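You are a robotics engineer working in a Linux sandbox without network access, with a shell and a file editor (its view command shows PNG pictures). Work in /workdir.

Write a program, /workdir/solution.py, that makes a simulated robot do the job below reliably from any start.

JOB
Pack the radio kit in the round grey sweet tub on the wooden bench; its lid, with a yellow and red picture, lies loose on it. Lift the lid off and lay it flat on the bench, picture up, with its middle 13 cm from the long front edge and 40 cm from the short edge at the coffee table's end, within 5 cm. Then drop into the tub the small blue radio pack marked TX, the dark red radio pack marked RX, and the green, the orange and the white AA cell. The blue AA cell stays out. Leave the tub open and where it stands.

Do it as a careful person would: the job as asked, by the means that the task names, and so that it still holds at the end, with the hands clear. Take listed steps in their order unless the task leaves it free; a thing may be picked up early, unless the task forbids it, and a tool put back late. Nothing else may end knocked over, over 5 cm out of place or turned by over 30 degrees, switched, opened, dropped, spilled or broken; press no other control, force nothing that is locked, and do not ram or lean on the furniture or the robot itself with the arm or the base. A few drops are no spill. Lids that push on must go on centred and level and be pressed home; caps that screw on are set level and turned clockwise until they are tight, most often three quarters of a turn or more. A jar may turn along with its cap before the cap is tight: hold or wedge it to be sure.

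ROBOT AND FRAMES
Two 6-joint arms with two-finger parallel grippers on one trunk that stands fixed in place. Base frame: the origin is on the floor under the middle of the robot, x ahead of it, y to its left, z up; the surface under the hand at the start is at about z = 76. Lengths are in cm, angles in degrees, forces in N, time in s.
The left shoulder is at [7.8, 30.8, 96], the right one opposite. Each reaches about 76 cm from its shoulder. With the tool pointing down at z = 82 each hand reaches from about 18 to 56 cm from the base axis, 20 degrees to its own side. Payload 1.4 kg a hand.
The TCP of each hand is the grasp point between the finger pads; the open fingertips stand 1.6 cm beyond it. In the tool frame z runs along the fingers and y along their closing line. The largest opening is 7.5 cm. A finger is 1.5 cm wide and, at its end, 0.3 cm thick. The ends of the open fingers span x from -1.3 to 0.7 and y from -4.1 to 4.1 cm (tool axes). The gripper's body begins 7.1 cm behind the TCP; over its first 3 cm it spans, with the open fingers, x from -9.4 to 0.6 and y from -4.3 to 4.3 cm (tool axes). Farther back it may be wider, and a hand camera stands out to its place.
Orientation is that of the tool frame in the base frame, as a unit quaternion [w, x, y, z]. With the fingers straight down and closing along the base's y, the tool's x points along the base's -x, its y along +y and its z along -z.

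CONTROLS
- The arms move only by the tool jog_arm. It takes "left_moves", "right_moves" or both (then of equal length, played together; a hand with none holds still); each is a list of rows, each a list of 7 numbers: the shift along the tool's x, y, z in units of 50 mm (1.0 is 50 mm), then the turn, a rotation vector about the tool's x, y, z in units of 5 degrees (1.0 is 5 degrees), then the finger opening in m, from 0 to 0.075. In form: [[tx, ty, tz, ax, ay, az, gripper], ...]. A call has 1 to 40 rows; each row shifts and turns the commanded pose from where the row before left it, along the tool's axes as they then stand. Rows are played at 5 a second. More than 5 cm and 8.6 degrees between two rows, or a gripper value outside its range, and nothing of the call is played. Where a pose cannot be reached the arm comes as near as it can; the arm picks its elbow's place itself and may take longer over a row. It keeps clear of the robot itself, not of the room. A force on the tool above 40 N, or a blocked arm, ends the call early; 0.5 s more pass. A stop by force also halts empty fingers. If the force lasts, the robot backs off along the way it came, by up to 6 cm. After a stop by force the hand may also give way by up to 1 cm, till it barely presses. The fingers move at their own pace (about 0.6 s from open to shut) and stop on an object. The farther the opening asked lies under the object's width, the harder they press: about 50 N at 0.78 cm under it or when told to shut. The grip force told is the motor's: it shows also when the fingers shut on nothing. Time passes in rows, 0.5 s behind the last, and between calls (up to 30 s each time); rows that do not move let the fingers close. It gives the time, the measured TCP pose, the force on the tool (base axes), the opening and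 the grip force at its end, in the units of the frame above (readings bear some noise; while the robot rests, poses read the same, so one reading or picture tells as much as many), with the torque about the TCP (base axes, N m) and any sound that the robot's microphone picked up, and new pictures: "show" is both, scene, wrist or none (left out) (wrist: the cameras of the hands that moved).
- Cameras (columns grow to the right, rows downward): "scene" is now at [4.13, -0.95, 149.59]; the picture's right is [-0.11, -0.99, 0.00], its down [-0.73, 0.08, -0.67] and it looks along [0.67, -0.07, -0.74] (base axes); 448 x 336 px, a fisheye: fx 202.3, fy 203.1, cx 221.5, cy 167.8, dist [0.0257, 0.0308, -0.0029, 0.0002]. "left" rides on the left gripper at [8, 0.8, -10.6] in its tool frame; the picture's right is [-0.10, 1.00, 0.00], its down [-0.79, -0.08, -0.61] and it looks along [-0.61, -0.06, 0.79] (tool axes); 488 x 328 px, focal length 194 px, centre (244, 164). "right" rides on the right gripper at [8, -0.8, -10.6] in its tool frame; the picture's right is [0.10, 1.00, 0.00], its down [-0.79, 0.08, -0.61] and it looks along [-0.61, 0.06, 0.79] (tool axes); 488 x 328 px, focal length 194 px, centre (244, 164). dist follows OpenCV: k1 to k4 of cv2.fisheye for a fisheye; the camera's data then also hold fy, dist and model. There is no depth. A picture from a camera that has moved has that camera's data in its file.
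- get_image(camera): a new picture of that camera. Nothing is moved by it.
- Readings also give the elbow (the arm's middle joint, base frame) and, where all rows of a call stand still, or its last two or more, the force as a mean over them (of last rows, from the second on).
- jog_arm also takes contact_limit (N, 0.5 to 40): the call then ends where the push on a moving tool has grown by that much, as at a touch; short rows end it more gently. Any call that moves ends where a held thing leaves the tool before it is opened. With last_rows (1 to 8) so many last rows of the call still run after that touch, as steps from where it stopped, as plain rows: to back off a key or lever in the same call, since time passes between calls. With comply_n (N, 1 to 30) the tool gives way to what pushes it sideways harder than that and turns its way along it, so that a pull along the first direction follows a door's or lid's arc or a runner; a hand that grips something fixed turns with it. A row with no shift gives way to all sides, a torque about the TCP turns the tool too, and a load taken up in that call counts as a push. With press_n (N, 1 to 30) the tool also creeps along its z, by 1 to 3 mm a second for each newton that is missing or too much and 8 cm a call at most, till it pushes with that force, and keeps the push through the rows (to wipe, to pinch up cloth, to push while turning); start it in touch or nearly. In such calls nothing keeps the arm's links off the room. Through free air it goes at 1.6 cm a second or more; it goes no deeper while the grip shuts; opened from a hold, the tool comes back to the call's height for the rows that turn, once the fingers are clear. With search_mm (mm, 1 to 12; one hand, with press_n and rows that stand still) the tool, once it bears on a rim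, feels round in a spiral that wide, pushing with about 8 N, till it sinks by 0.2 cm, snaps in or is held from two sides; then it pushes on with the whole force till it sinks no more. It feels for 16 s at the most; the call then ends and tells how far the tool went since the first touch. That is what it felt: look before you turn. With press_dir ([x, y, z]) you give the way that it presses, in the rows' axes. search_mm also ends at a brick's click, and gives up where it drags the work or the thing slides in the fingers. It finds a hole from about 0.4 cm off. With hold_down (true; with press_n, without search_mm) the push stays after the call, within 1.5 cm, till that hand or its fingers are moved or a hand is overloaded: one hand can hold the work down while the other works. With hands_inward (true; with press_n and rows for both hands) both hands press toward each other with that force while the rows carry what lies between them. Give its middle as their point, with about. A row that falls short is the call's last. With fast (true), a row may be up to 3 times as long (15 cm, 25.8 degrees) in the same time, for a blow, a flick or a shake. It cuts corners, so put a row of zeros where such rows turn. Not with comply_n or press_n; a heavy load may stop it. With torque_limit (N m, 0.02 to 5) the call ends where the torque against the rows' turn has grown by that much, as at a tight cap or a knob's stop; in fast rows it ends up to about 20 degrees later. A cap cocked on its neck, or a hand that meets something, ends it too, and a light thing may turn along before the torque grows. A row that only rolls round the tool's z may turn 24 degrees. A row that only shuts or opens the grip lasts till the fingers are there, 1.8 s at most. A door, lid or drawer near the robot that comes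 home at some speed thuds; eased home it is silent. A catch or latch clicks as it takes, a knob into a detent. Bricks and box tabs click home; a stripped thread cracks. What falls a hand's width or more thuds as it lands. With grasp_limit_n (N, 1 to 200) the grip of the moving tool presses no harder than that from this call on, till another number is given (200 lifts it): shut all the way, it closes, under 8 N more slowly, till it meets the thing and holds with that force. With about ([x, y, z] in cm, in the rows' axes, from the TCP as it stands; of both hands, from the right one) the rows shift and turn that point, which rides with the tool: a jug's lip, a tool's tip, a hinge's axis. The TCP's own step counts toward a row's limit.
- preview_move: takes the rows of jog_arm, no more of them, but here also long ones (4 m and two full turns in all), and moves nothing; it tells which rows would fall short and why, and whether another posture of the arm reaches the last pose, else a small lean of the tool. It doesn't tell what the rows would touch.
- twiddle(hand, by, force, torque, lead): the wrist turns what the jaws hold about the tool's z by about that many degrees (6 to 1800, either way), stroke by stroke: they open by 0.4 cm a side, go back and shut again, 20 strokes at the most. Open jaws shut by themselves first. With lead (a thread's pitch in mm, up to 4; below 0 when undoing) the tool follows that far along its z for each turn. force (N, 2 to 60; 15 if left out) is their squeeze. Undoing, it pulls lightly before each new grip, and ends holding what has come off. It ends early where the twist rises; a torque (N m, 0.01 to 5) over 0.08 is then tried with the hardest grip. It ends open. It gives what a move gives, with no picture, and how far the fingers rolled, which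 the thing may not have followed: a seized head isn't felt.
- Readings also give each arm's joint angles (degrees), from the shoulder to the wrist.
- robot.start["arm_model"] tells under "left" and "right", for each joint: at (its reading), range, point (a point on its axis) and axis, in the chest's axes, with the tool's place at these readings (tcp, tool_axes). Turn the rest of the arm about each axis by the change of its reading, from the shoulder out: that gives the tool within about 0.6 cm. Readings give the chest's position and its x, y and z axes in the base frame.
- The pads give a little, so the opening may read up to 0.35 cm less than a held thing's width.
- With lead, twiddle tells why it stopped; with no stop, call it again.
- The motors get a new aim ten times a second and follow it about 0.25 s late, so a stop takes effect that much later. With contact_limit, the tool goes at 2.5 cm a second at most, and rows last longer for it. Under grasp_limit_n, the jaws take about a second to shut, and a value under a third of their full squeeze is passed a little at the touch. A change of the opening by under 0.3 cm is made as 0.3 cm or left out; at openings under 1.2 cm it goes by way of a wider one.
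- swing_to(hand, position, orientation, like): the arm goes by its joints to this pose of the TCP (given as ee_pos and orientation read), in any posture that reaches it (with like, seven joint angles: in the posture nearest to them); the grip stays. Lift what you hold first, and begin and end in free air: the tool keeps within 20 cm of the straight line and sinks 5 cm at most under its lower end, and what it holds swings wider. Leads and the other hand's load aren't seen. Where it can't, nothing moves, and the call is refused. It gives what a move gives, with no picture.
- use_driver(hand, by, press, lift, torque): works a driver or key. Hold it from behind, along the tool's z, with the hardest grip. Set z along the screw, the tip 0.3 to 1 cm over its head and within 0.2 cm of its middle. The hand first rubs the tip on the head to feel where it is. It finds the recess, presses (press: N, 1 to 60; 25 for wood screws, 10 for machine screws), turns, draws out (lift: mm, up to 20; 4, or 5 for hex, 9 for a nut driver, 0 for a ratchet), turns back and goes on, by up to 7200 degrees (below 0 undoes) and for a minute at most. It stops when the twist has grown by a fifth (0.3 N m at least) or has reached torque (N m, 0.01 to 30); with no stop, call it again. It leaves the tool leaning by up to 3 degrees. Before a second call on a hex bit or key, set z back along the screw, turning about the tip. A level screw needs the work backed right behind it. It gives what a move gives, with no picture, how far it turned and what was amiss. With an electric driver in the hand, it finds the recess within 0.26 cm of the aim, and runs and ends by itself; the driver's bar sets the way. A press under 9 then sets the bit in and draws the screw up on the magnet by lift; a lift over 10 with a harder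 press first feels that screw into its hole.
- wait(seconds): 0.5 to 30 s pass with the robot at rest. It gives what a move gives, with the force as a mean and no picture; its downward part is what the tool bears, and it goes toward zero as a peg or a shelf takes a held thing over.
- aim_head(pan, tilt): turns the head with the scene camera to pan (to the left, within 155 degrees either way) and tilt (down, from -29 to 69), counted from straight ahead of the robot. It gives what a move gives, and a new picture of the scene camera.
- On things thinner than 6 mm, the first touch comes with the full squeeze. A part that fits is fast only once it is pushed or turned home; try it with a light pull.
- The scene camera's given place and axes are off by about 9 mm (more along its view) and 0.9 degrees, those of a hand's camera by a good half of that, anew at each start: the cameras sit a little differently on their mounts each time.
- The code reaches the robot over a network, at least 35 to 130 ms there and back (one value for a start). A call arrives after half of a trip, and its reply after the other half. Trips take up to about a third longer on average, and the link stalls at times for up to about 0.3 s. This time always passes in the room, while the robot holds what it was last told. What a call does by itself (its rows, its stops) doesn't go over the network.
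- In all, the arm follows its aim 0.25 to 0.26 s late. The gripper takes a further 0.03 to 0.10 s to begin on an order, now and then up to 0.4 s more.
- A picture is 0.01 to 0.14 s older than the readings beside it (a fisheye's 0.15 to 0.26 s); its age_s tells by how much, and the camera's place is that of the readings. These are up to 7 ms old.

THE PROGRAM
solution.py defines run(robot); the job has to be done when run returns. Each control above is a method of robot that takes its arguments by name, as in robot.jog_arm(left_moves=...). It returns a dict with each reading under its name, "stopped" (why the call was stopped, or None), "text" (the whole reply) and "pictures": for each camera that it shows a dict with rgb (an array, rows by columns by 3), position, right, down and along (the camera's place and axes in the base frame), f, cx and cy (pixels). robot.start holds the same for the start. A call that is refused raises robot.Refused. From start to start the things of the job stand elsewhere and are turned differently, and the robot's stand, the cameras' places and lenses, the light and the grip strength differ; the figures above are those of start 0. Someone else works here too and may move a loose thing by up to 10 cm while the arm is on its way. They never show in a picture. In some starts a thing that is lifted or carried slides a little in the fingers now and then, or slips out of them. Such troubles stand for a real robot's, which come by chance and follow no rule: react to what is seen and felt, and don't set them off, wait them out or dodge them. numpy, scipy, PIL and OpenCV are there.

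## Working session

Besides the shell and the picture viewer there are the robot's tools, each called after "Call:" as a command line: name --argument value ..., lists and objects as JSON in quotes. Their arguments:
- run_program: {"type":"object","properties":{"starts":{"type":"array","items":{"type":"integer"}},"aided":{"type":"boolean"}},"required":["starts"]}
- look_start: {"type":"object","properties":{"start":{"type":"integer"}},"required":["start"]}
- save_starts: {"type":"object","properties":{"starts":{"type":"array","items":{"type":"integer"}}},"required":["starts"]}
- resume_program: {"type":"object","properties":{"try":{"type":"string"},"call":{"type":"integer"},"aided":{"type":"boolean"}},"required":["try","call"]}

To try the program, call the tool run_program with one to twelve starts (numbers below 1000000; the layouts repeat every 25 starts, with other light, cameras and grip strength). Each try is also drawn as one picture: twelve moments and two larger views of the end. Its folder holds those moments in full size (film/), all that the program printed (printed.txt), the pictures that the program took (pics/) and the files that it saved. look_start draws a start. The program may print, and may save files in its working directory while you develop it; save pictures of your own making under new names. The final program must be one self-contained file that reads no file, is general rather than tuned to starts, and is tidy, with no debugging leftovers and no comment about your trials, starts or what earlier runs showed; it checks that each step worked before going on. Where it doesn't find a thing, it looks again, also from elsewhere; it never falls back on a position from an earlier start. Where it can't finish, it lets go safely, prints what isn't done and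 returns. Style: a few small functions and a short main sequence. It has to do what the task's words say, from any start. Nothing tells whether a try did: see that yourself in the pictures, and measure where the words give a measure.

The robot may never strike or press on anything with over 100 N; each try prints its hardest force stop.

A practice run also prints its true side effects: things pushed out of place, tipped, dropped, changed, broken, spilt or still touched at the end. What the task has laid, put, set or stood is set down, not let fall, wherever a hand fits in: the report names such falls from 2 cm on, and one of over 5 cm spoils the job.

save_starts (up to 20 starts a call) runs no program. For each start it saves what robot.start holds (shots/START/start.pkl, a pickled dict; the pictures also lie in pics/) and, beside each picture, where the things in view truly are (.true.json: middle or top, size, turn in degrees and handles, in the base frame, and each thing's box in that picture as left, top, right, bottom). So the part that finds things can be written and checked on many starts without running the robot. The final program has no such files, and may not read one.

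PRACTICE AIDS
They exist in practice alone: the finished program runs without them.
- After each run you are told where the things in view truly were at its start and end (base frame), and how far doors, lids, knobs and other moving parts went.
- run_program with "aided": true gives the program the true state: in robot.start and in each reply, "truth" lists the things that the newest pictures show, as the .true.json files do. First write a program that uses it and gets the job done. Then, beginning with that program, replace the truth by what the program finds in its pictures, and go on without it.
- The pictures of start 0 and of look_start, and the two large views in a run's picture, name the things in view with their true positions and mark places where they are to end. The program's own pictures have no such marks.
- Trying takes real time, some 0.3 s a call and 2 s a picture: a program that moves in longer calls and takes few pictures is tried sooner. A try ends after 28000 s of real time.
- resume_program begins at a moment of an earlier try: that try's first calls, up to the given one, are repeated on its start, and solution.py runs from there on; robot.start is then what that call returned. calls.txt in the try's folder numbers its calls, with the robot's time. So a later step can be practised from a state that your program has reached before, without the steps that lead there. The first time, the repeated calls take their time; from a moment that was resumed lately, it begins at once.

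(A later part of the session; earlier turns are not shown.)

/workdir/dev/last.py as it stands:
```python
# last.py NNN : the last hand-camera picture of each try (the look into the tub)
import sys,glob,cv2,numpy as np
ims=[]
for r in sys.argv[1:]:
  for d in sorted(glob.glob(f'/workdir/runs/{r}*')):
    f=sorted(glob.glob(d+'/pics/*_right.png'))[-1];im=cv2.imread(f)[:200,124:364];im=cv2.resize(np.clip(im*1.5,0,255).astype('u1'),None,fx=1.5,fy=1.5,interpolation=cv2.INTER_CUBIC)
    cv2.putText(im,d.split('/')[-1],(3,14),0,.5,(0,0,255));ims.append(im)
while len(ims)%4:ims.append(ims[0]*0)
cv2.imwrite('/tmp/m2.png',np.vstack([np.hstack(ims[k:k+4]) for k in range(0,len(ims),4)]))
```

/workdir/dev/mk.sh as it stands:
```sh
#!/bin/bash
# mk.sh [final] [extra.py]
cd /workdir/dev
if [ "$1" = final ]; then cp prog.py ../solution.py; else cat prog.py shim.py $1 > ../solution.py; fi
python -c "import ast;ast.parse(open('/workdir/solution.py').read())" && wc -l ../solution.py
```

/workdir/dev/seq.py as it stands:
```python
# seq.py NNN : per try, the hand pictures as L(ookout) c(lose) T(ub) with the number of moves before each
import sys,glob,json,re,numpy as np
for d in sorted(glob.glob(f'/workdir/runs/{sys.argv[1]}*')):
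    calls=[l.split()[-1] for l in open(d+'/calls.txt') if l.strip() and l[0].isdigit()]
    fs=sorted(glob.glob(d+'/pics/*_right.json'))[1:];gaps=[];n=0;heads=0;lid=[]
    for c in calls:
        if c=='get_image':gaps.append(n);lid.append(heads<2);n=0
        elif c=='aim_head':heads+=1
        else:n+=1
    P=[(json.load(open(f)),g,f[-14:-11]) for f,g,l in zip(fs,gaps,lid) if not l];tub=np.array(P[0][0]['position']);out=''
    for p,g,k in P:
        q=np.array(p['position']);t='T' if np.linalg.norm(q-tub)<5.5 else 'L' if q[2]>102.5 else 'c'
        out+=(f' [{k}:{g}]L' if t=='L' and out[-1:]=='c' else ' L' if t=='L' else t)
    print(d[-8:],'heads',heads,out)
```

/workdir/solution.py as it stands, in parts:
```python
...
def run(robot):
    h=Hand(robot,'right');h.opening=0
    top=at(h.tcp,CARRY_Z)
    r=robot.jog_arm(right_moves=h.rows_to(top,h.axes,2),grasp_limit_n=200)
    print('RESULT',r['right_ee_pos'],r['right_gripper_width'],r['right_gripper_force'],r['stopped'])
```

```bash
cd /workdir && sed -i 's/,grasp_limit_n=200)$/)/' solution.py && tail -5 solution.py; grep -n "GRIP" dev/prog_v*.py | head -20
```

```text
def run(robot):
    h=Hand(robot,'right');h.opening=0
    top=at(h.tcp,CARRY_Z)
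    r=robot.jog_arm(right_moves=h.rows_to(top,h.axes,2))
    print('RESULT',r['right_ee_pos'],r['right_gripper_width'],r['right_gripper_force'],r['stopped'])
dev/prog_v3.py:24:LIGHT_PRESS, TOUCH, GRIP = 4, 16, 25  # N
dev/prog_v3.py:652:        hand.move(opening=0, grasp_limit_n=GRIP)
dev/prog_v4.py:24:LIGHT_PRESS, TOUCH, GRIP = 4, 16, 25  # N
dev/prog_v4.py:656:        hand.move(opening=0, grasp_limit_n=GRIP)
dev/prog_v5.py:24:LIGHT_PRESS, TOUCH, GRIP = 4, 16, 25  # N
dev/prog_v5.py:657:        hand.move(opening=0, grasp_limit_n=GRIP)
dev/prog_v6.py:24:LIGHT_PRESS, TOUCH, GRIP = 4, 16, 25  # N
dev/prog_v6.py:657:        hand.move(opening=0, grasp_limit_n=GRIP)
dev/prog_v7.py:24:LIGHT_PRESS, TOUCH, GRIP = 4, 16, 25  # N
dev/prog_v7.py:657:        hand.move(opening=0, grasp_limit_n=GRIP)
dev/prog_v8.py:25:LIGHT_PRESS, TOUCH, GRIP = 4, 16, 25  # N
dev/prog_v8.py:666:        hand.move(opening=0, grasp_limit_n=GRIP)
dev/prog_v8a.py:25:LIGHT_PRESS, TOUCH, GRIP = 4, 16, 25  # N
dev/prog_v8a.py:662:        hand.move(opening=0, grasp_limit_n=GRIP)
```

Call:
resume_program --try "037_start119" --call 80

```text
start 119: the program ran to its end; ended at 120 s after 1 calls; force stops 0; side effects: radio rx is still touched; picture: runs/042_start119/film.png
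truly, at the start (base frame, cm): sweet tub lid middle [40.7, 4.0, 81.3], turned -90.0 degrees; green AA cell middle [41.4, -30.6, 76.7], turned 89.0 degrees; sweet tub middle [43.0, 5.0, 78.5], turned -90.0 degrees; orange AA cell middle [44.6, -17.8, 76.7], turned 104.0 degrees; white AA cell middle [37.7, -18.3, 76.7], turned 142.0 degrees; radio receiver middle [43.5, -12.0, 77.3], turned -90.0 degrees; radio transmitter middle [31.5, -12.0, 77.3], turned -90.0 degrees; cable test button middle [58.6, 42.0, 80.5], slid to -0.0 (shut 0.0, open 0.2); cable tester power switch middle [59.9, 53.1, 80.6], turned to -12.0 degrees (shut -12.0, open 12.0); tone generator power switch middle [58.4, 26.7, 80.4], turned to -12.0 degrees (shut -12.0, open 12.0); cable tester middle [62.2, 47.0, 78.2], turned -97.0 degrees; copy button middle [57.4, -17.1, 79.9], slid to -0.0 (shut 0.0, open 0.2); erase button middle [59.4, -7.3, 80.5], slid to -0.0 (shut 0.0, open 0.2); stop button middle [59.0, -4.7, 80.5], slid to -0.0 (shut 0.0, open 0.2); backup drive power switch middle [59.6, -14.2, 80.0], turned to -12.0 degrees (shut -12.0, open 12.0); record button middle [58.6, -2.1, 80.5], slid to -0.0 (shut 0.0, open 0.2)
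truly, at the end (base frame, cm): sweet tub lid middle [40.5, 28.2, 76.2], turned -90.0 degrees; green AA cell middle [41.4, -30.6, 76.7], turned 89.0 degrees; sweet tub middle [43.0, 5.0, 78.5], turned -90.0 degrees; orange AA cell middle [44.6, -17.8, 76.7], turned 104.0 degrees; white AA cell middle [37.7, -18.3, 76.7], turned 142.0 degrees; radio receiver middle [42.6, -12.6, 86.0], turned -90.0 degrees; radio transmitter middle [39.9, 6.7, 77.7], turned -45.0 degrees; radio receiver power button middle [39.5, -12.6, 87.3], slid to -0.0 (shut 0.0, open 0.2); backup drive power switch middle [59.6, -14.2, 80.0], turned to -12.0 degrees (shut -12.0, open 12.0); card backup drive middle [59.5, -17.5, 77.8], turned -101.0 degrees; recorder power switch middle [58.3, 0.6, 80.6], turned to -12.0 degrees (shut -12.0, open 12.0); field recorder middle [62.2, -3.0, 78.1], turned -82.0 degrees; cell test button middle [62.0, -31.4, 78.5], slid to -0.0 (shut 0.0, open 0.2); cell tester middle [63.5, -29.5, 77.6], turned -80.0 degrees; music stick middle [70.3, -15.4, 76.4], turned 11.0 degrees; level meter power button middle [61.1, 12.8, 79.1], slid to -0.0 (shut 0.0, open 0.2)
truly, parts that move: cable test button slides from 0 (shut) to 2 (open) mm: -0 at the start, -0 to -0 on the way, -0 at the end; cable tester power switch turns from -12 (shut) to 12 (open) degrees: -12 at the start, -12 to -12 on the way, -12 at the end; tone generator power switch turns from -12 (shut) to 12 (open) degrees: -12 at the start, -12 to -12 on the way, -12 at the end; copy button slides from 0 (shut) to 2 (open) mm: -0 at the start, -0 to -0 on the way, -0 at the end; erase button slides from 0 (shut) to 2 (open) mm: -0 at the start, -0 to -0 on the way, -0 at the end; stop button slides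 from 0 (shut) to 2 (open) mm: -0 at the start, -0 to -0 on the way, -0 at the end; backup drive power switch turns from -12 (shut) to 12 (open) degrees: -12 at the start, -12 to -12 on the way, -12 at the end; record button slides from 0 (shut) to 2 (open) mm: -0 at the start, -0 to -0 on the way, -0 at the end
RESULT [42.66, -12.64, 86.78] 3.25 20.9 None
```

```bash
cd /workdir/dev && cp prog.py prog_v9.py && ./mk.sh final && python reg.py prog_v9 && python regsum.py prog_v9 && diff prog_v8.py prog_v9.py; cmp prog.py ../solution.py && echo same
```

```text
743 ../solution.py
2398
prog_v9 (0, 'close_in') hit 389/389 false in 0/398
prog_v9 (0, 'locate') hit 130/134 false in 1/215
prog_v9 (1, 'close_in') hit 427/427 false in 0/449
prog_v9 (1, 'locate') hit 111/128 false in 0/200
prog_v9 (2, 'close_in') hit 269/269 false in 1/271
prog_v9 (2, 'locate') hit 86/86 false in 0/93
prog_v9 (3, 'close_in') hit 266/266 false in 5/278
prog_v9 (3, 'locate') hit 71/72 false in 5/93
prog_v9 (4, 'close_in') hit 281/281 false in 18/288
prog_v9 (4, 'locate') hit 96/98 false in 4/113
288a289,295
> def part_of_tub(view, point, tub):
>     """Whether what shows at this point lies within the tub's wall or is seen through its opening."""
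>     sight = point - view.position
>     at_rim = view.position + sight * (tub[2] - view.position[2]) / sight[2]
>     return apart(point, tub) < RIM_RADIUS - 1.6 or apart(at_rim, tub) < RIM_RADIUS + 1.4
> 
> 
315c322
<         if not shaped or grazing or on_wood < 0.54 or not wood[around].any():
---
>         if not shaped or grazing or on_wood < 0.54 or not wood[around].any() or part_of_tub(view, middle, tub):
638c645
<               if bench.holds(middle, margin=5) and apart(middle, tub.middle) > 7 and apart(middle, bench.lid_goal) > 12]
---
>               if bench.holds(middle, margin=5) and apart(middle, bench.lid_goal) > 12]
same
```

Call:
run_program --starts '[137,138,139,140,141,142,143,144,145,146,147,148]'

```text
start 137: the program ran to its end; ended at 224 s after 156 calls; force stops 0; side effects: none; picture: runs/043_start137/film.png
truly, at the start (base frame, cm): sweet tub lid middle [45.7, -1.0, 81.3], turned -90.0 degrees; green AA cell middle [42.8, -22.5, 76.7], turned 94.0 degrees; sweet tub middle [48.0, 0.0, 78.5], turned -90.0 degrees; orange AA cell middle [47.6, -37.8, 76.7], turned -18.0 degrees; white AA cell middle [47.0, -28.4, 76.7], turned -155.0 degrees; radio receiver middle [48.5, -17.0, 77.3], turned -90.0 degrees; radio transmitter middle [36.5, -17.0, 77.3], turned -90.0 degrees; cable test button middle [63.6, 37.0, 80.5], slid to -0.0 (shut 0.0, open 0.2); backup drive power switch middle [64.6, -19.2, 80.0], turned to -12.0 degrees (shut -12.0, open 12.0); cable tester power switch middle [64.9, 48.1, 80.6], turned to -12.0 degrees (shut -12.0, open 12.0); card backup drive middle [64.5, -22.5, 77.8], turned -101.0 degrees; erase button middle [64.4, -12.3, 80.5], slid to -0.0 (shut 0.0, open 0.2); red memory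 card middle [66.3, -22.9, 79.5], turned -101.0 degrees; stop button middle [64.0, -9.7, 80.5], slid to -0.0 (shut 0.0, open 0.2); record button middle [63.6, -7.1, 80.5], slid to -0.0 (shut 0.0, open 0.2); cable tester middle [67.2, 42.0, 78.2], turned -97.0 degrees
truly, at the end (base frame, cm): sweet tub lid middle [45.5, 24.5, 76.2], turned -90.0 degrees; sweet tub middle [48.0, 0.0, 78.5], turned -90.0 degrees; radio receiver middle [48.4, -0.3, 77.7], turned -53.0 degrees; radio transmitter middle [45.7, 2.9, 77.7], turned -52.0 degrees; blue AA cell middle [63.0, -50.8, 76.7], turned -55.0 degrees; clear adapter pack middle [66.5, -62.5, 76.8], turned -99.0 degrees; cell test button middle [67.0, -36.4, 78.5], slid to -0.0 (shut 0.0, open 0.2)
truly, parts that move: cable test button slides from 0 (shut) to 2 (open) mm: -0 at the start, -0 to -0 on the way, -0 at the end; backup drive power switch turns from -12 (shut) to 12 (open) degrees: -12 at the start, -12 to -12 on the way, -12 at the end; cable tester power switch turns from -12 (shut) to 12 (open) degrees: -12 at the start, -12 to -12 on the way, -12 at the end; erase button slides from 0 (shut) to 2 (open) mm: -0 at the start, -0 to -0 on the way, -0 at the end; stop button slides from 0 (shut) to 2 (open) mm: -0 at the start, -0 to -0 on the way, -0 at the end; record button slides from 0 (shut) to 2 (open) mm: -0 at the start, -0 to -0 on the way, -0 at the end; recorder power switch turns from -12 (shut) to 12 (open) degrees: -12 at the start, -12 to -12 on the way, -12 at the end; copy button slides from 0 (shut) to 2 (open) mm: -0 at the start, -0 to -0 on the way, -0 at the end
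The kit is packed and the lid lies at its place.

start 138: the program ran to its end; ended at 221 s after 152 calls; force stops 0; side effects: none; picture: runs/043_start138/film.png
truly, at the start (base frame, cm): sweet tub lid middle [45.7, 4.0, 81.3], turned -90.0 degrees; green AA cell middle [37.5, -23.5, 76.7], turned 39.0 degrees; sweet tub middle [48.0, 5.0, 78.5], turned -90.0 degrees; orange AA cell middle [57.9, -34.4, 76.7], turned 107.0 degrees; white AA cell middle [47.8, -26.9, 76.7], turned -91.0 degrees; radio receiver middle [48.5, -12.0, 77.3], turned -90.0 degrees; radio transmitter middle [36.5, -12.0, 77.3], turned -90.0 degrees; copy button middle [62.4, -17.1, 79.9], slid to -0.0 (shut 0.0, open 0.2); backup drive power switch middle [64.6, -14.2, 80.0], turned to -12.0 degrees (shut -12.0, open 12.0); cable test button middle [63.6, 42.0, 80.5], slid to -0.0 (shut 0.0, open 0.2); card backup drive middle [64.5, -17.5, 77.8], turned -101.0 degrees; red memory card middle [66.3, -17.9, 79.5], turned -101.0 degrees; erase button middle [64.4, -7.3, 80.5], slid to -0.0 (shut 0.0, open 0.2); stop button middle [64.0, -4.7, 80.5], slid to -0.0 (shut 0.0, open 0.2); cell test button middle [67.0, -31.4, 78.5], slid to -0.0 (shut 0.0, open 0.2); cable tester power switch middle [64.9, 53.1, 80.6], turned to -12.0 degrees (shut -12.0, open 12.0)
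truly, at the end (base frame, cm): sweet tub lid middle [45.6, 30.2, 76.2], turned -91.0 degrees; test bench top [68.5, -5.0, 76.0], turned -90.0 degrees; sweet tub middle [48.0, 5.0, 78.5], turned -90.0 degrees; radio receiver middle [47.3, 4.0, 77.7], turned -51.0 degrees; radio transmitter middle [45.1, 7.5, 77.7], turned -53.0 degrees; blue AA cell middle [63.0, -45.8, 76.7], turned -55.0 degrees; clear adapter pack middle [66.5, -57.5, 76.8], turned -99.0 degrees
truly, parts that move: copy button slides from 0 (shut) to 2 (open) mm: -0 at the start, -0 to -0 on the way, -0 at the end; backup drive power switch turns from -12 (shut) to 12 (open) degrees: -12 at the start, -12 to -12 on the way, -12 at the end; cable test button slides from 0 (shut) to 2 (open) mm: -0 at the start, -0 to -0 on the way, -0 at the end; erase button slides from 0 (shut) to 2 (open) mm: -0 at the start, -0 to -0 on the way, -0 at the end; stop button slides from 0 (shut) to 2 (open) mm: -0 at the start, -0 to -0 on the way, -0 at the end; cell test button slides from 0 (shut) to 2 (open) mm: -0 at the start, -0 to -0 on the way, -0 at the end; cable tester power switch turns from -12 (shut) to 12 (open) degrees: -12 at the start, -12 to -12 on the way, -12 at the end; record button slides from 0 (shut) to 2 (open) mm: -0 at the start, -0 to -0 on the way, -0 at the end
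The kit is packed and the lid lies at its place.

start 139: the program ran to its end; ended at 227 s after 151 calls; force stops 0; side effects: none; picture: runs/043_start139/film.png
truly, at the start (base frame, cm): sweet tub lid middle [45.7, 4.0, 81.3], turned -90.0 degrees; green AA cell middle [33.8, -25.5, 76.7], turned 25.0 degrees; sweet tub middle [48.0, 5.0, 78.5], turned -90.0 degrees; orange AA cell middle [54.5, -30.2, 76.7], turned -150.0 degrees; white AA cell middle [41.2, -21.1, 76.7], turned 176.0 degrees; radio receiver middle [48.5, -12.0, 77.3], turned -90.0 degrees; radio transmitter middle [36.5, -12.0, 77.3], turned -90.0 degrees; radio transmitter power button middle [33.4, -12.0, 78.7], slid to -0.0 (shut 0.0, open 0.2); copy button middle [62.4, -17.1, 79.9], slid to -0.0 (shut 0.0, open 0.2); cable test button middle [63.6, 42.0, 80.5], slid to -0.0 (shut 0.0, open 0.2); backup drive power switch middle [64.6, -14.2, 80.0], turned to -12.0 degrees (shut -12.0, open 12.0); card backup drive middle [64.5, -17.5, 77.8], turned -101.0 degrees; red memory card middle [66.3, -17.9, 79.5], turned -101.0 degrees; erase button middle [64.4, -7.3, 80.5], slid to -0.0 (shut 0.0, open 0.2); cable tester power switch middle [64.9, 53.1, 80.6], turned to -12.0 degrees (shut -12.0, open 12.0); cell test button middle [67.0, -31.4, 78.5], slid to -0.0 (shut 0.0, open 0.2)
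truly, at the end (base frame, cm): sweet tub lid middle [44.3, 30.1, 76.2], turned -90.0 degrees; test bench top [68.5, -5.0, 76.0], turned -90.0 degrees; sweet tub middle [48.0, 5.0, 78.5], turned -90.0 degrees; radio receiver middle [47.6, 4.6, 77.7], turned -50.0 degrees; radio transmitter middle [44.8, 7.7, 77.7], turned -47.0 degrees; blue AA cell middle [63.0, -45.8, 76.7], turned -55.0 degrees; clear adapter pack middle [66.5, -57.5, 76.8], turned -99.0 degrees
truly, parts that move: radio transmitter power button slides from 0 (shut) to 2 (open) mm: -0 at the start, -0 to -0 on the way, -0 at the end; copy button slides from 0 (shut) to 2 (open) mm: -0 at the start, -0 to -0 on the way, -0 at the end; cable test button slides from 0 (shut) to 2 (open) mm: -0 at the start, -0 to -0 on the way, -0 at the end; backup drive power switch turns from -12 (shut) to 12 (open) degrees: -12 at the start, -12 to -12 on the way, -12 at the end; erase button slides from 0 (shut) to 2 (open) mm: -0 at the start, -0 to -0 on the way, -0 at the end; cable tester power switch turns from -12 (shut) to 12 (open) degrees: -12 at the start, -12 to -12 on the way, -12 at the end; cell test button slides from 0 (shut) to 2 (open) mm: -0 at the start, -0 to -0 on the way, -0 at the end; stop button slides from 0 (shut) to 2 (open) mm: -0 at the start, -0 to -0 on the way, -0 at the end
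The kit is packed and the lid lies at its place.

start 140: the program ran to its end; ended at 231 s after 151 calls; force stops 0; side effects: none; picture: runs/043_start140/film.png
truly, at the start (base frame, cm): sweet tub lid middle [45.7, 4.0, 81.3], turned -90.0 degrees; test bench top [68.5, -5.0, 76.0], turned -90.0 degrees; green AA cell middle [34.4, -7.1, 76.7], turned -98.0 degrees; sweet tub middle [48.0, 5.0, 78.5], turned -90.0 degrees; orange AA cell middle [56.5, -26.4, 76.7], turned -146.0 degrees; white AA cell middle [45.7, -26.1, 76.7], turned -98.0 degrees; radio receiver middle [48.5, -12.0, 77.3], turned -90.0 degrees; radio transmitter middle [36.5, -12.0, 77.3], turned -90.0 degrees; backup drive power switch middle [64.6, -14.2, 80.0], turned to -12.0 degrees (shut -12.0, open 12.0); card backup drive middle [64.5, -17.5, 77.8], turned -101.0 degrees; red memory card middle [66.3, -17.9, 79.5], turned -101.0 degrees; recorder power switch middle [63.3, 0.6, 80.6], turned to -12.0 degrees (shut -12.0, open 12.0); cell test button middle [67.0, -31.4, 78.5], slid to -0.0 (shut 0.0, open 0.2); pitch knob middle [64.6, 22.5, 80.9], turned to 135.0 degrees (shut 0.0, open 270.0); stop button middle [64.0, -4.7, 80.5], slid to -0.0 (shut 0.0, open 0.2); record button middle [63.6, -2.1, 80.5], slid to -0.0 (shut 0.0, open 0.2)
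truly, at the end (base frame, cm): sweet tub lid middle [45.6, 28.4, 76.2], turned -90.0 degrees; test bench top [68.5, -5.0, 76.0], turned -90.0 degrees; green AA cell middle [51.4, -0.4, 77.1], turned -54.0 degrees; sweet tub middle [48.0, 5.0, 78.5], turned -90.0 degrees; orange AA cell middle [49.6, 2.0, 77.1], turned -56.0 degrees; white AA cell middle [50.1, 0.5, 77.1], turned -54.0 degrees; radio receiver middle [47.4, 4.3, 77.7], turned -48.0 degrees; radio transmitter middle [45.0, 7.5, 77.7], turned -50.0 degrees; blue AA cell middle [63.0, -45.8, 76.7], turned -55.0 degrees; clear adapter pack middle [66.5, -57.5, 76.8], turned -99.0 degrees
truly, parts that move: backup drive power switch turns from -12 (shut) to 12 (open) degrees: -12 at the start, -12 to -12 on the way, -12 at the end; recorder power switch turns from -12 (shut) to 12 (open) degrees: -12 at the start, -12 to -12 on the way, -12 at the end; cell test button slides from 0 (shut) to 2 (open) mm: -0 at the start, -0 to -0 on the way, -0 at the end; pitch knob turns from 0 (shut) to 270 (open) degrees: 135 at the start, 135 to 135 on the way, 135 at the end; stop button slides from 0 (shut) to 2 (open) mm: -0 at the start, -0 to -0 on the way, -0 at the end; record button slides from 0 (shut) to 2 (open) mm: -0 at the start, -0 to -0 on the way, -0 at the end; copy button slides from 0 (shut) to 2 (open) mm: -0 at the start, -0 to -0 on the way, -0 at the end; erase button slides from 0 (shut) to 2 (open) mm: -0 at the start, -0 to -0 on the way, -0 at the end
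The kit is packed and the lid lies at its place.

start 141: the program ran to its end; ended at 225 s after 159 calls; force stops 0; side effects: none; picture: runs/043_start141/film.png
truly, at the start (base frame, cm): sweet tub lid middle [40.7, 4.0, 81.3], turned -90.0 degrees; green AA cell middle [37.5, -20.4, 76.7], turned -120.0 degrees; sweet tub middle [43.0, 5.0, 78.5], turned -90.0 degrees; orange AA cell middle [44.6, -16.6, 76.7], turned -103.0 degrees; white AA cell middle [32.1, -28.8, 76.7], turned 14.0 degrees; radio receiver middle [43.5, -12.0, 77.3], turned -90.0 degrees; radio transmitter middle [31.5, -12.0, 77.3], turned -90.0 degrees; radio transmitter power button middle [28.4, -12.0, 78.7], slid to -0.0 (shut 0.0, open 0.2); copy button middle [57.4, -17.1, 79.9], slid to -0.0 (shut 0.0, open 0.2); backup drive power switch middle [59.6, -14.2, 80.0], turned to -12.0 degrees (shut -12.0, open 12.0); card backup drive middle [59.5, -17.5, 77.8], turned -101.0 degrees; red memory card middle [61.3, -17.9, 79.5], turned -101.0 degrees; cable test button middle [58.6, 42.0, 80.5], slid to -0.0 (shut 0.0, open 0.2); erase button middle [59.4, -7.3, 80.5], slid to -0.0 (shut 0.0, open 0.2); stop button middle [59.0, -4.7, 80.5], slid to -0.0 (shut 0.0, open 0.2); cell test button middle [62.0, -31.4, 78.5], slid to -0.0 (shut 0.0, open 0.2)
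truly, at the end (base frame, cm): sweet tub lid middle [40.6, 31.8, 76.2], turned -89.0 degrees; test bench top [63.5, -5.0, 76.0], turned -90.0 degrees; sweet tub middle [43.0, 5.0, 78.5], turned -90.0 degrees; radio receiver middle [42.4, 4.2, 77.7], turned -45.0 degrees; radio transmitter middle [39.8, 7.4, 77.7], turned -48.0 degrees; blue AA cell middle [58.0, -45.8, 76.7], turned -55.0 degrees; clear adapter pack middle [61.5, -57.5, 76.8], turned -99.0 degrees; cell test button middle [62.0, -31.4, 78.5], slid to -0.0 (shut 0.0, open 0.2); sponge middle [61.5, -69.0, 77.6]; cell tester middle [63.5, -29.5, 77.6], turned -80.0 degrees
truly, parts that move: radio transmitter power button slides from 0 (shut) to 2 (open) mm: -0 at the start, -0 to -0 on the way, -0 at the end; copy button slides from 0 (shut) to 2 (open) mm: -0 at the start, -0 to -0 on the way, -0 at the end; backup drive power switch turns from -12 (shut) to 12 (open) degrees: -12 at the start, -12 to -12 on the way, -12 at the end; cable test button slides from 0 (shut) to 2 (open) mm: -0 at the start, -0 to -0 on the way, -0 at the end; erase button slides from 0 (shut) to 2 (open) mm: -0 at the start, -0 to -0 on the way, -0 at the end; stop button slides from 0 (shut) to 2 (open) mm: -0 at the start, -0 to -0 on the way, -0 at the end; cell test button slides from 0 (shut) to 2 (open) mm: -0 at the start, -0 to -0 on the way, -0 at the end; record button slides from 0 (shut) to 2 (open) mm: -0 at the start, -0 to -0 on the way, -0 at the end
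The kit is packed and the lid lies at its place.

start 142: the program ran to its end; ended at 220 s after 151 calls; force stops 0; side effects: none; picture: runs/043_start142/film.png
truly, at the start (base frame, cm): sweet tub lid middle [40.7, 4.0, 81.3], turned -90.0 degrees; green AA cell middle [36.4, -31.9, 76.7], turned 47.0 degrees; sweet tub middle [43.0, 5.0, 78.5], turned -90.0 degrees; orange AA cell middle [33.9, -19.5, 76.7], turned 138.0 degrees; white AA cell middle [43.0, -30.4, 76.7], turned -29.0 degrees; radio receiver middle [43.5, -12.0, 77.3], turned -90.0 degrees; radio transmitter middle [31.5, -12.0, 77.3], turned -90.0 degrees; radio transmitter power button middle [28.4, -12.0, 78.7], slid to -0.0 (shut 0.0, open 0.2); copy button middle [57.4, -17.1, 79.9], slid to -0.0 (shut 0.0, open 0.2); cable test button middle [58.6, 42.0, 80.5], slid to -0.0 (shut 0.0, open 0.2); backup drive power switch middle [59.6, -14.2, 80.0], turned to -12.0 degrees (shut -12.0, open 12.0); card backup drive middle [59.5, -17.5, 77.8], turned -101.0 degrees; red memory card middle [61.3, -17.9, 79.5], turned -101.0 degrees; erase button middle [59.4, -7.3, 80.5], slid to -0.0 (shut 0.0, open 0.2); tone generator power switch middle [58.4, 26.7, 80.4], turned to -12.0 degrees (shut -12.0, open 12.0); cell test button middle [62.0, -31.4, 78.5], slid to -0.0 (shut 0.0, open 0.2)
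truly, at the end (base frame, cm): sweet tub lid middle [40.1, 30.8, 76.2], turned -89.0 degrees; test bench top [63.5, -5.0, 76.0], turned -90.0 degrees; sweet tub middle [43.0, 5.0, 78.5], turned -90.0 degrees; radio receiver middle [42.8, 4.4, 77.7], turned -46.0 degrees; radio transmitter middle [40.3, 7.8, 77.7], turned -48.0 degrees; blue AA cell middle [58.0, -45.8, 76.7], turned -55.0 degrees; clear adapter pack middle [61.5, -57.5, 76.8], turned -99.0 degrees; cell test button middle [62.0, -31.4, 78.5], slid to -0.0 (shut 0.0, open 0.2); sponge middle [61.5, -69.0, 77.6]; cell tester middle [63.5, -29.5, 77.6], turned -80.0 degrees
truly, parts that move: radio transmitter power button slides from 0 (shut) to 2 (open) mm: -0 at the start, -0 to -0 on the way, -0 at the end; copy button slides from 0 (shut) to 2 (open) mm: -0 at the start, -0 to -0 on the way, -0 at the end; cable test button slides from 0 (shut) to 2 (open) mm: -0 at the start, -0 to -0 on the way, -0 at the end; backup drive power switch turns from -12 (shut) to 12 (open) degrees: -12 at the start, -12 to -12 on the way, -12 at the end; erase button slides from 0 (shut) to 2 (open) mm: -0 at the start, -0 to -0 on the way, -0 at the end; tone generator power switch turns from -12 (shut) to 12 (open) degrees: -12 at the start, -12 to -12 on the way, -12 at the end; cell test button slides from 0 (shut) to 2 (open) mm: -0 at the start, -0 to -0 on the way, -0 at the end; stop button slides from 0 (shut) to 2 (open) mm: -0 at the start, -0 to -0 on the way, -0 at the end
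The kit is packed and the lid lies at its place.

start 143: the program ran to its end; ended at 217 s after 154 calls; force stops 0; side effects: none; picture: runs/043_start143/film.png
truly, at the start (base frame, cm): sweet tub lid middle [40.7, -1.0, 81.3], turned -90.0 degrees; green AA cell middle [37.4, -25.1, 76.7], turned 177.0 degrees; sweet tub middle [43.0, 0.0, 78.5], turned -90.0 degrees; orange AA cell middle [49.8, -28.1, 76.7], turned 110.0 degrees; white AA cell middle [52.9, -33.7, 76.7], turned 1.0 degrees; radio receiver middle [43.5, -17.0, 77.3], turned -90.0 degrees; radio transmitter middle [31.5, -17.0, 77.3], turned -90.0 degrees; radio transmitter power button middle [28.4, -17.0, 78.7], slid to -0.0 (shut 0.0, open 0.2); cable test button middle [58.6, 37.0, 80.5], slid to -0.0 (shut 0.0, open 0.2); cable tester power switch middle [59.9, 48.1, 80.6], turned to -12.0 degrees (shut -12.0, open 12.0); backup drive power switch middle [59.6, -19.2, 80.0], turned to -12.0 degrees (shut -12.0, open 12.0); card backup drive middle [59.5, -22.5, 77.8], turned -101.0 degrees; cable tester middle [62.2, 42.0, 78.2], turned -97.0 degrees; tone generator power switch middle [58.4, 21.7, 80.4], turned to -12.0 degrees (shut -12.0, open 12.0); red memory card middle [61.3, -22.8, 79.5], turned -101.0 degrees; erase button middle [59.4, -12.3, 80.5], slid to -0.0 (shut 0.0, open 0.2)
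truly, at the end (base frame, cm): sweet tub lid middle [40.3, 25.9, 76.2], turned -88.0 degrees; green AA cell middle [46.2, -5.4, 77.1], turned 121.0 degrees; sweet tub middle [43.0, 0.0, 78.5], turned -90.0 degrees; radio receiver middle [42.6, -0.8, 77.7], turned -43.0 degrees; radio transmitter middle [40.4, 2.7, 77.7], turned -41.0 degrees; blue AA cell middle [58.0, -50.8, 76.7], turned -55.0 degrees; cell test button middle [62.0, -36.4, 78.5], slid to -0.0 (shut 0.0, open 0.2); clear adapter pack middle [61.5, -62.5, 76.8], turned -99.0 degrees; cell tester middle [63.5, -34.5, 77.6], turned -80.0 degrees; copy button middle [57.4, -22.1, 79.9], slid to -0.0 (shut 0.0, open 0.2)
truly, parts that move: radio transmitter power button slides from 0 (shut) to 2 (open) mm: -0 at the start, -0 to -0 on the way, -0 at the end; cable test button slides from 0 (shut) to 2 (open) mm: -0 at the start, -0 to -0 on the way, -0 at the end; cable tester power switch turns from -12 (shut) to 12 (open) degrees: -12 at the start, -12 to -12 on the way, -12 at the end; backup drive power switch turns from -12 (shut) to 12 (open) degrees: -12 at the start, -12 to -12 on the way, -12 at the end; tone generator power switch turns from -12 (shut) to 12 (open) degrees: -12 at the start, -12 to -12 on the way, -12 at the end; erase button slides from 0 (shut) to 2 (open) mm: -0 at the start, -0 to -0 on the way, -0 at the end; stop button slides from 0 (shut) to 2 (open) mm: -0 at the start, -0 to -0 on the way, -0 at the end; record button slides from 0 (shut) to 2 (open) mm: -0 at the start, -0 to -0 on the way, -0 at the end
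The kit is packed and the lid lies at its place.

start 144: the program ran to its end; ended at 230 s after 164 calls; force stops 0; side effects: none; picture: runs/043_start144/film.png
truly, at the start (base frame, cm): sweet tub lid middle [40.7, 4.0, 81.3], turned -90.0 degrees; green AA cell middle [41.4, -30.6, 76.7], turned 89.0 degrees; sweet tub middle [43.0, 5.0, 78.5], turned -90.0 degrees; orange AA cell middle [44.6, -17.8, 76.7], turned 104.0 degrees; white AA cell middle [37.7, -18.3, 76.7], turned 142.0 degrees; radio receiver middle [43.5, -12.0, 77.3], turned -90.0 degrees; radio transmitter middle [31.5, -12.0, 77.3], turned -90.0 degrees; radio transmitter power button middle [28.4, -12.0, 78.7], slid to -0.0 (shut 0.0, open 0.2); copy button middle [57.4, -17.1, 79.9], slid to -0.0 (shut 0.0, open 0.2); backup drive power switch middle [59.6, -14.2, 80.0], turned to -12.0 degrees (shut -12.0, open 12.0); card backup drive middle [59.5, -17.5, 77.8], turned -101.0 degrees; red memory card middle [61.3, -17.9, 79.5], turned -101.0 degrees; erase button middle [59.4, -7.3, 80.5], slid to -0.0 (shut 0.0, open 0.2); recorder power switch middle [58.3, 0.6, 80.6], turned to -12.0 degrees (shut -12.0, open 12.0); cell test button middle [62.0, -31.4, 78.5], slid to -0.0 (shut 0.0, open 0.2); stop button middle [59.0, -4.7, 80.5], slid to -0.0 (shut 0.0, open 0.2)
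truly, at the end (base frame, cm): sweet tub lid middle [40.5, 30.8, 76.2], turned -90.0 degrees; test bench top [63.5, -5.0, 76.0], turned -90.0 degrees; green AA cell middle [46.4, 0.1, 77.1], turned 134.0 degrees; sweet tub middle [43.0, 5.0, 78.5], turned -90.0 degrees; orange AA cell middle [44.8, 1.5, 77.1], turned 136.0 degrees; white AA cell middle [45.7, 0.9, 78.0], turned 135.0 degrees; radio receiver middle [43.0, 4.4, 77.7], turned -45.0 degrees; radio transmitter middle [39.8, 7.4, 77.7], turned -44.0 degrees; blue AA cell middle [58.0, -45.8, 76.7], turned -55.0 degrees; clear adapter pack middle [61.5, -57.5, 76.8], turned -99.0 degrees; cell test button middle [62.0, -31.4, 78.5], slid to -0.0 (shut 0.0, open 0.2); sponge middle [61.5, -69.0, 77.6]; cell tester middle [63.5, -29.5, 77.6], turned -80.0 degrees
truly, parts that move: radio transmitter power button slides from 0 (shut) to 2 (open) mm: -0 at the start, -0 to -0 on the way, -0 at the end; copy button slides from 0 (shut) to 2 (open) mm: -0 at the start, -0 to -0 on the way, -0 at the end; backup drive power switch turns from -12 (shut) to 12 (open) degrees: -12 at the start, -12 to -12 on the way, -12 at the end; erase button slides from 0 (shut) to 2 (open) mm: -0 at the start, -0 to -0 on the way, -0 at the end; recorder power switch turns from -12 (shut) to 12 (open) degrees: -12 at the start, -12 to -12 on the way, -12 at the end; cell test button slides from 0 (shut) to 2 (open) mm: -0 at the start, -0 to -0 on the way, -0 at the end; stop button slides from 0 (shut) to 2 (open) mm: -0 at the start, -0 to -0 on the way, -0 at the end; record button slides from 0 (shut) to 2 (open) mm: -0 at the start, -0 to -0 on the way, -0 at the end
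The kit is packed and the lid lies at its place.

start 145: the program ran to its end; ended at 226 s after 160 calls; force stops 0; side effects: none; picture: runs/043_start145/film.png
truly, at the start (base frame, cm): sweet tub lid middle [40.7, 4.0, 81.3], turned -90.0 degrees; test bench top [63.5, -5.0, 76.0], turned -90.0 degrees; green AA cell middle [38.8, -20.1, 76.7], turned 152.0 degrees; sweet tub middle [43.0, 5.0, 78.5], turned -90.0 degrees; orange AA cell middle [50.1, -24.6, 76.7], turned -84.0 degrees; radio receiver middle [43.5, -12.0, 77.3], turned -90.0 degrees; radio transmitter middle [31.5, -12.0, 77.3], turned -90.0 degrees; radio transmitter power button middle [28.4, -12.0, 78.7], slid to -0.0 (shut 0.0, open 0.2); copy button middle [57.4, -17.1, 79.9], slid to -0.0 (shut 0.0, open 0.2); cable test button middle [58.6, 42.0, 80.5], slid to -0.0 (shut 0.0, open 0.2); backup drive power switch middle [59.6, -14.2, 80.0], turned to -12.0 degrees (shut -12.0, open 12.0); erase button middle [59.4, -7.3, 80.5], slid to -0.0 (shut 0.0, open 0.2); card backup drive middle [59.5, -17.5, 77.8], turned -101.0 degrees; stop button middle [59.0, -4.7, 80.5], slid to -0.0 (shut 0.0, open 0.2); cable tester power switch middle [59.9, 53.1, 80.6], turned to -12.0 degrees (shut -12.0, open 12.0); red memory card middle [61.3, -17.9, 79.5], turned -101.0 degrees
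truly, at the end (base frame, cm): sweet tub lid middle [40.1, 31.2, 76.2], turned -90.0 degrees; test bench top [63.5, -5.0, 76.0], turned -90.0 degrees; sweet tub middle [43.0, 5.0, 78.5], turned -90.0 degrees; white AA cell middle [44.7, 1.0, 78.4], turned 133.0 degrees; radio receiver middle [42.4, 4.5, 77.7], turned -43.0 degrees; radio transmitter middle [39.6, 7.2, 77.7], turned -43.0 degrees; blue AA cell middle [58.0, -45.8, 76.7], turned -55.0 degrees; clear adapter pack middle [61.5, -57.5, 76.8], turned -99.0 degrees; cell test button middle [62.0, -31.4, 78.5], slid to -0.0 (shut 0.0, open 0.2); sponge middle [61.5, -69.0, 77.6]; cell tester middle [63.5, -29.5, 77.6], turned -80.0 degrees
truly, parts that move: radio transmitter power button slides from 0 (shut) to 2 (open) mm: -0 at the start, -0 to -0 on the way, -0 at the end; copy button slides from 0 (shut) to 2 (open) mm: -0 at the start, -0 to -0 on the way, -0 at the end; cable test button slides from 0 (shut) to 2 (open) mm: -0 at the start, -0 to -0 on the way, -0 at the end; backup drive power switch turns from -12 (shut) to 12 (open) degrees: -12 at the start, -12 to -12 on the way, -12 at the end; erase button slides from 0 (shut) to 2 (open) mm: -0 at the start, -0 to -0 on the way, -0 at the end; stop button slides from 0 (shut) to 2 (open) mm: -0 at the start, -0 to -0 on the way, -0 at the end; cable tester power switch turns from -12 (shut) to 12 (open) degrees: -12 at the start, -12 to -12 on the way, -12 at the end; record button slides from 0 (shut) to 2 (open) mm: -0 at the start, -0 to -0 on the way, -0 at the end
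The kit is packed and the lid lies at its place.

start 146: the program ran to its end; ended at 241 s after 165 calls; force stops 0; side effects: none; picture: runs/043_start146/film.png
truly, at the start (base frame, cm): sweet tub lid middle [45.7, 9.0, 81.3], turned -90.0 degrees; green AA cell middle [35.7, -14.7, 76.7], turned -108.0 degrees; sweet tub middle [48.0, 10.0, 78.5], turned -90.0 degrees; orange AA cell middle [55.8, -17.7, 76.7], turned -32.0 degrees; white AA cell middle [49.2, -23.3, 76.7], turned -154.0 degrees; radio receiver middle [48.5, -7.0, 77.3], turned -90.0 degrees; radio transmitter middle [36.5, -7.0, 77.3], turned -90.0 degrees; recorder power switch middle [63.3, 5.6, 80.6], turned to -12.0 degrees (shut -12.0, open 12.0); record button middle [63.6, 2.9, 80.5], slid to -0.0 (shut 0.0, open 0.2); stop button middle [64.0, 0.3, 80.5], slid to -0.0 (shut 0.0, open 0.2); backup drive power switch middle [64.6, -9.2, 80.0], turned to -12.0 degrees (shut -12.0, open 12.0); card backup drive middle [64.5, -12.5, 77.8], turned -101.0 degrees; level meter power button middle [66.1, 17.8, 79.1], slid to -0.0 (shut 0.0, open 0.2); pitch knob middle [64.6, 27.5, 80.9], turned to 135.0 degrees (shut 0.0, open 270.0); red memory card middle [66.3, -12.9, 79.5], turned -101.0 degrees; tone generator power switch middle [63.4, 31.7, 80.4], turned to -12.0 degrees (shut -12.0, open 12.0)
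truly, at the end (base frame, cm): sweet tub lid middle [44.9, 34.9, 76.2], turned -91.0 degrees; test bench top [68.5, 0.0, 76.0], turned -90.0 degrees; green AA cell middle [52.1, 5.2, 77.1], turned -44.0 degrees; sweet tub middle [48.0, 10.0, 78.5], turned -90.0 degrees; orange AA cell middle [49.9, 7.1, 77.1], turned -43.0 degrees; white AA cell middle [50.9, 6.1, 77.1], turned -44.0 degrees; radio receiver middle [47.7, 9.4, 77.7], turned -45.0 degrees; radio transmitter middle [44.6, 12.3, 77.7], turned -43.0 degrees; blue AA cell middle [63.0, -40.8, 76.7], turned -55.0 degrees; clear adapter pack middle [66.5, -52.5, 76.8], turned -99.0 degrees; sponge middle [66.5, -64.0, 77.6]
truly, parts that move: recorder power switch turns from -12 (shut) to 12 (open) degrees: -12 at the start, -12 to -12 on the way, -12 at the end; record button slides from 0 (shut) to 2 (open) mm: -0 at the start, -0 to -0 on the way, -0 at the end; stop button slides from 0 (shut) to 2 (open) mm: -0 at the start, -0 to -0 on the way, -0 at the end; backup drive power switch turns from -12 (shut) to 12 (open) degrees: -12 at the start, -12 to -12 on the way, -12 at the end; level meter power button slides from 0 (shut) to 2 (open) mm: -0 at the start, -0 to -0 on the way, -0 at the end; pitch knob turns from 0 (shut) to 270 (open) degrees: 135 at the start, 135 to 135 on the way, 135 at the end; tone generator power switch turns from -12 (shut) to 12 (open) degrees: -12 at the start, -12 to -12 on the way, -12 at the end; cell test button slides from 0 (shut) to 2 (open) mm: -0 at the start, -0 to -0 on the way, -0 at the end
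The kit is packed and the lid lies at its place.

start 147: the program ran to its end; ended at 269 s after 186 calls; force stops 0; side effects: none; picture: runs/043_start147/film.png
truly, at the start (base frame, cm): sweet tub lid middle [45.7, 9.0, 81.3], turned -90.0 degrees; green AA cell middle [40.4, -16.6, 76.7], turned 175.0 degrees; sweet tub middle [48.0, 10.0, 78.5], turned -90.0 degrees; orange AA cell middle [45.3, -28.5, 76.7], turned -157.0 degrees; white AA cell middle [56.6, -19.3, 76.7], turned -18.0 degrees; radio receiver middle [48.5, -7.0, 77.3], turned -90.0 degrees; radio transmitter middle [36.5, -7.0, 77.3], turned -90.0 degrees; cable test button middle [63.6, 47.0, 80.5], slid to -0.0 (shut 0.0, open 0.2); copy button middle [62.4, -12.1, 79.9], slid to -0.0 (shut 0.0, open 0.2); tone generator power switch middle [63.4, 31.7, 80.4], turned to -12.0 degrees (shut -12.0, open 12.0); cable tester power switch middle [64.9, 58.1, 80.6], turned to -12.0 degrees (shut -12.0, open 12.0); backup drive power switch middle [64.6, -9.2, 80.0], turned to -12.0 degrees (shut -12.0, open 12.0)
truly, at the end (base frame, cm): sweet tub lid middle [45.1, 36.4, 76.2], turned -90.0 degrees; test bench top [68.5, 0.0, 76.0], turned -90.0 degrees; sweet tub middle [48.0, 10.4, 78.5], turned -90.0 degrees; white AA cell middle [50.1, 6.0, 77.1], turned -54.0 degrees; radio receiver middle [46.9, 9.6, 77.7], turned -42.0 degrees; radio transmitter middle [44.6, 13.0, 77.7], turned -44.0 degrees; blue AA cell middle [63.0, -40.8, 76.7], turned -55.0 degrees; clear adapter pack middle [66.5, -52.5, 76.8], turned -99.0 degrees; sponge middle [66.5, -64.0, 77.6]
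truly, parts that move: cable test button slides from 0 (shut) to 2 (open) mm: -0 at the start, -0 to -0 on the way, -0 at the end; copy button slides from 0 (shut) to 2 (open) mm: -0 at the start, -0 to -0 on the way, -0 at the end; tone generator power switch turns from -12 (shut) to 12 (open) degrees: -12 at the start, -12 to -12 on the way, -12 at the end; cable tester power switch turns from -12 (shut) to 12 (open) degrees: -12 at the start, -12 to -12 on the way, -12 at the end; backup drive power switch turns from -12 (shut) to 12 (open) degrees: -12 at the start, -12 to -12 on the way, -12 at the end; erase button slides from 0 (shut) to 2 (open) mm: -0 at the start, -0 to -0 on the way, -0 at the end; cell test button slides from 0 (shut) to 2 (open) mm: -0 at the start, -0 to -0 on the way, -0 at the end; radio receiver power button slides from 0 (shut) to 2 (open) mm: -0 at the start, -0 to -0 on the way, -0 at the end
The kit is packed and the lid lies at its place.

start 148: the program ran to its end; ended at 235 s after 153 calls; force stops 0; side effects: none; picture: runs/043_start148/film.png
truly, at the start (base frame, cm): sweet tub lid middle [45.7, 9.0, 81.3], turned -90.0 degrees; green AA cell middle [36.0, -25.2, 76.7], turned -102.0 degrees; sweet tub middle [48.0, 10.0, 78.5], turned -90.0 degrees; orange AA cell middle [38.4, -18.5, 76.7], turned -88.0 degrees; white AA cell middle [35.2, -13.7, 76.7], turned -32.0 degrees; radio receiver middle [48.5, -7.0, 77.3], turned -90.0 degrees; radio transmitter middle [36.5, -7.0, 77.3], turned -90.0 degrees; backup drive power switch middle [64.6, -9.2, 80.0], turned to -12.0 degrees (shut -12.0, open 12.0); card backup drive middle [64.5, -12.5, 77.8], turned -101.0 degrees; cable test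 button middle [63.6, 47.0, 80.5], slid to -0.0 (shut 0.0, open 0.2); red memory card middle [66.3, -12.9, 79.5], turned -101.0 degrees; stop button middle [64.0, 0.3, 80.5], slid to -0.0 (shut 0.0, open 0.2); record button middle [63.6, 2.9, 80.5], slid to -0.0 (shut 0.0, open 0.2); tone generator power switch middle [63.4, 31.7, 80.4], turned to -12.0 degrees (shut -12.0, open 12.0)
truly, at the end (base frame, cm): sweet tub lid middle [45.3, 36.4, 76.2], turned -87.0 degrees; test bench top [68.5, 0.0, 76.0], turned -90.0 degrees; sweet tub middle [48.0, 9.9, 78.5], turned -91.0 degrees; radio receiver middle [47.3, 8.6, 77.7], turned -43.0 degrees; radio transmitter middle [44.9, 12.4, 77.7], turned -46.0 degrees; blue AA cell middle [63.0, -40.8, 76.7], turned -55.0 degrees; clear adapter pack middle [66.5, -52.5, 76.8], turned -99.0 degrees
truly, parts that move: backup drive power switch turns from -12 (shut) to 12 (open) degrees: -12 at the start, -12 to -12 on the way, -12 at the end; cable test button slides from 0 (shut) to 2 (open) mm: -0 at the start, -0 to -0 on the way, -0 at the end; stop button slides from 0 (shut) to 2 (open) mm: -0 at the start, -0 to -0 on the way, -0 at the end; record button slides from 0 (shut) to 2 (open) mm: -0 at the start, -0 to -0 on the way, -0 at the end; tone generator power switch turns from -12 (shut) to 12 (open) degrees: -12 at the start, -12 to -12 on the way, -12 at the end; copy button slides from 0 (shut) to 2 (open) mm: -0 at the start, -0 to -0 on the way, -0 at the end; radio transmitter power button slides from 0 (shut) to 2 (open) mm: -0 at the start, -0 to -0 on the way, -0 at the end; level meter power button slides from 0 (shut) to 2 (open) mm: -0 at the start, -0 to -0 on the way, -0 at the end
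The kit is packed and the lid lies at its place.
```

```bash
cd /workdir/dev && python last.py 043; python seq.py 043; python led.py 043
```

```text
start137 heads 3 T LcccTT L LcccTT LcccTT LcccTT LcccTT
start138 heads 3 T LcccTT LcccTT LcccTT LcccTT LcccTT
start139 heads 3 T LcccTT LcccTT LcccTT LcccTT LcccTT
start140 heads 3 T LcccTT LcccTT LcccTT LcccTT LcccTT
start141 heads 3 T LcccTT LcccTT LcccTT LcccTT LcccTT
start142 heads 3 T LcccTT LcccTT LcccTT LcccTT LcccTT
start143 heads 3 T LcccTT LcccTT LcccTT LcccTT LcccTT
start144 heads 3 T LcccTT LcccTT Lcc [109:2]LcccTT L LcccTT LcccTT
start145 heads 3 T Lcc [052:2]L LcccTT LcccTT LcccTT LcccTT LcccTT
start146 heads 3 T LcccTT LcccTT Lcc [110:2]LcccTT L LcccTT LcccTT
start147 heads 3 TT LcccTT LcccTT Lccc [137:7]LcccTT LcccTT L LcccTT
start148 heads 3 T LcccTT LcccTT LcccTT LcccTT LcccTT
```

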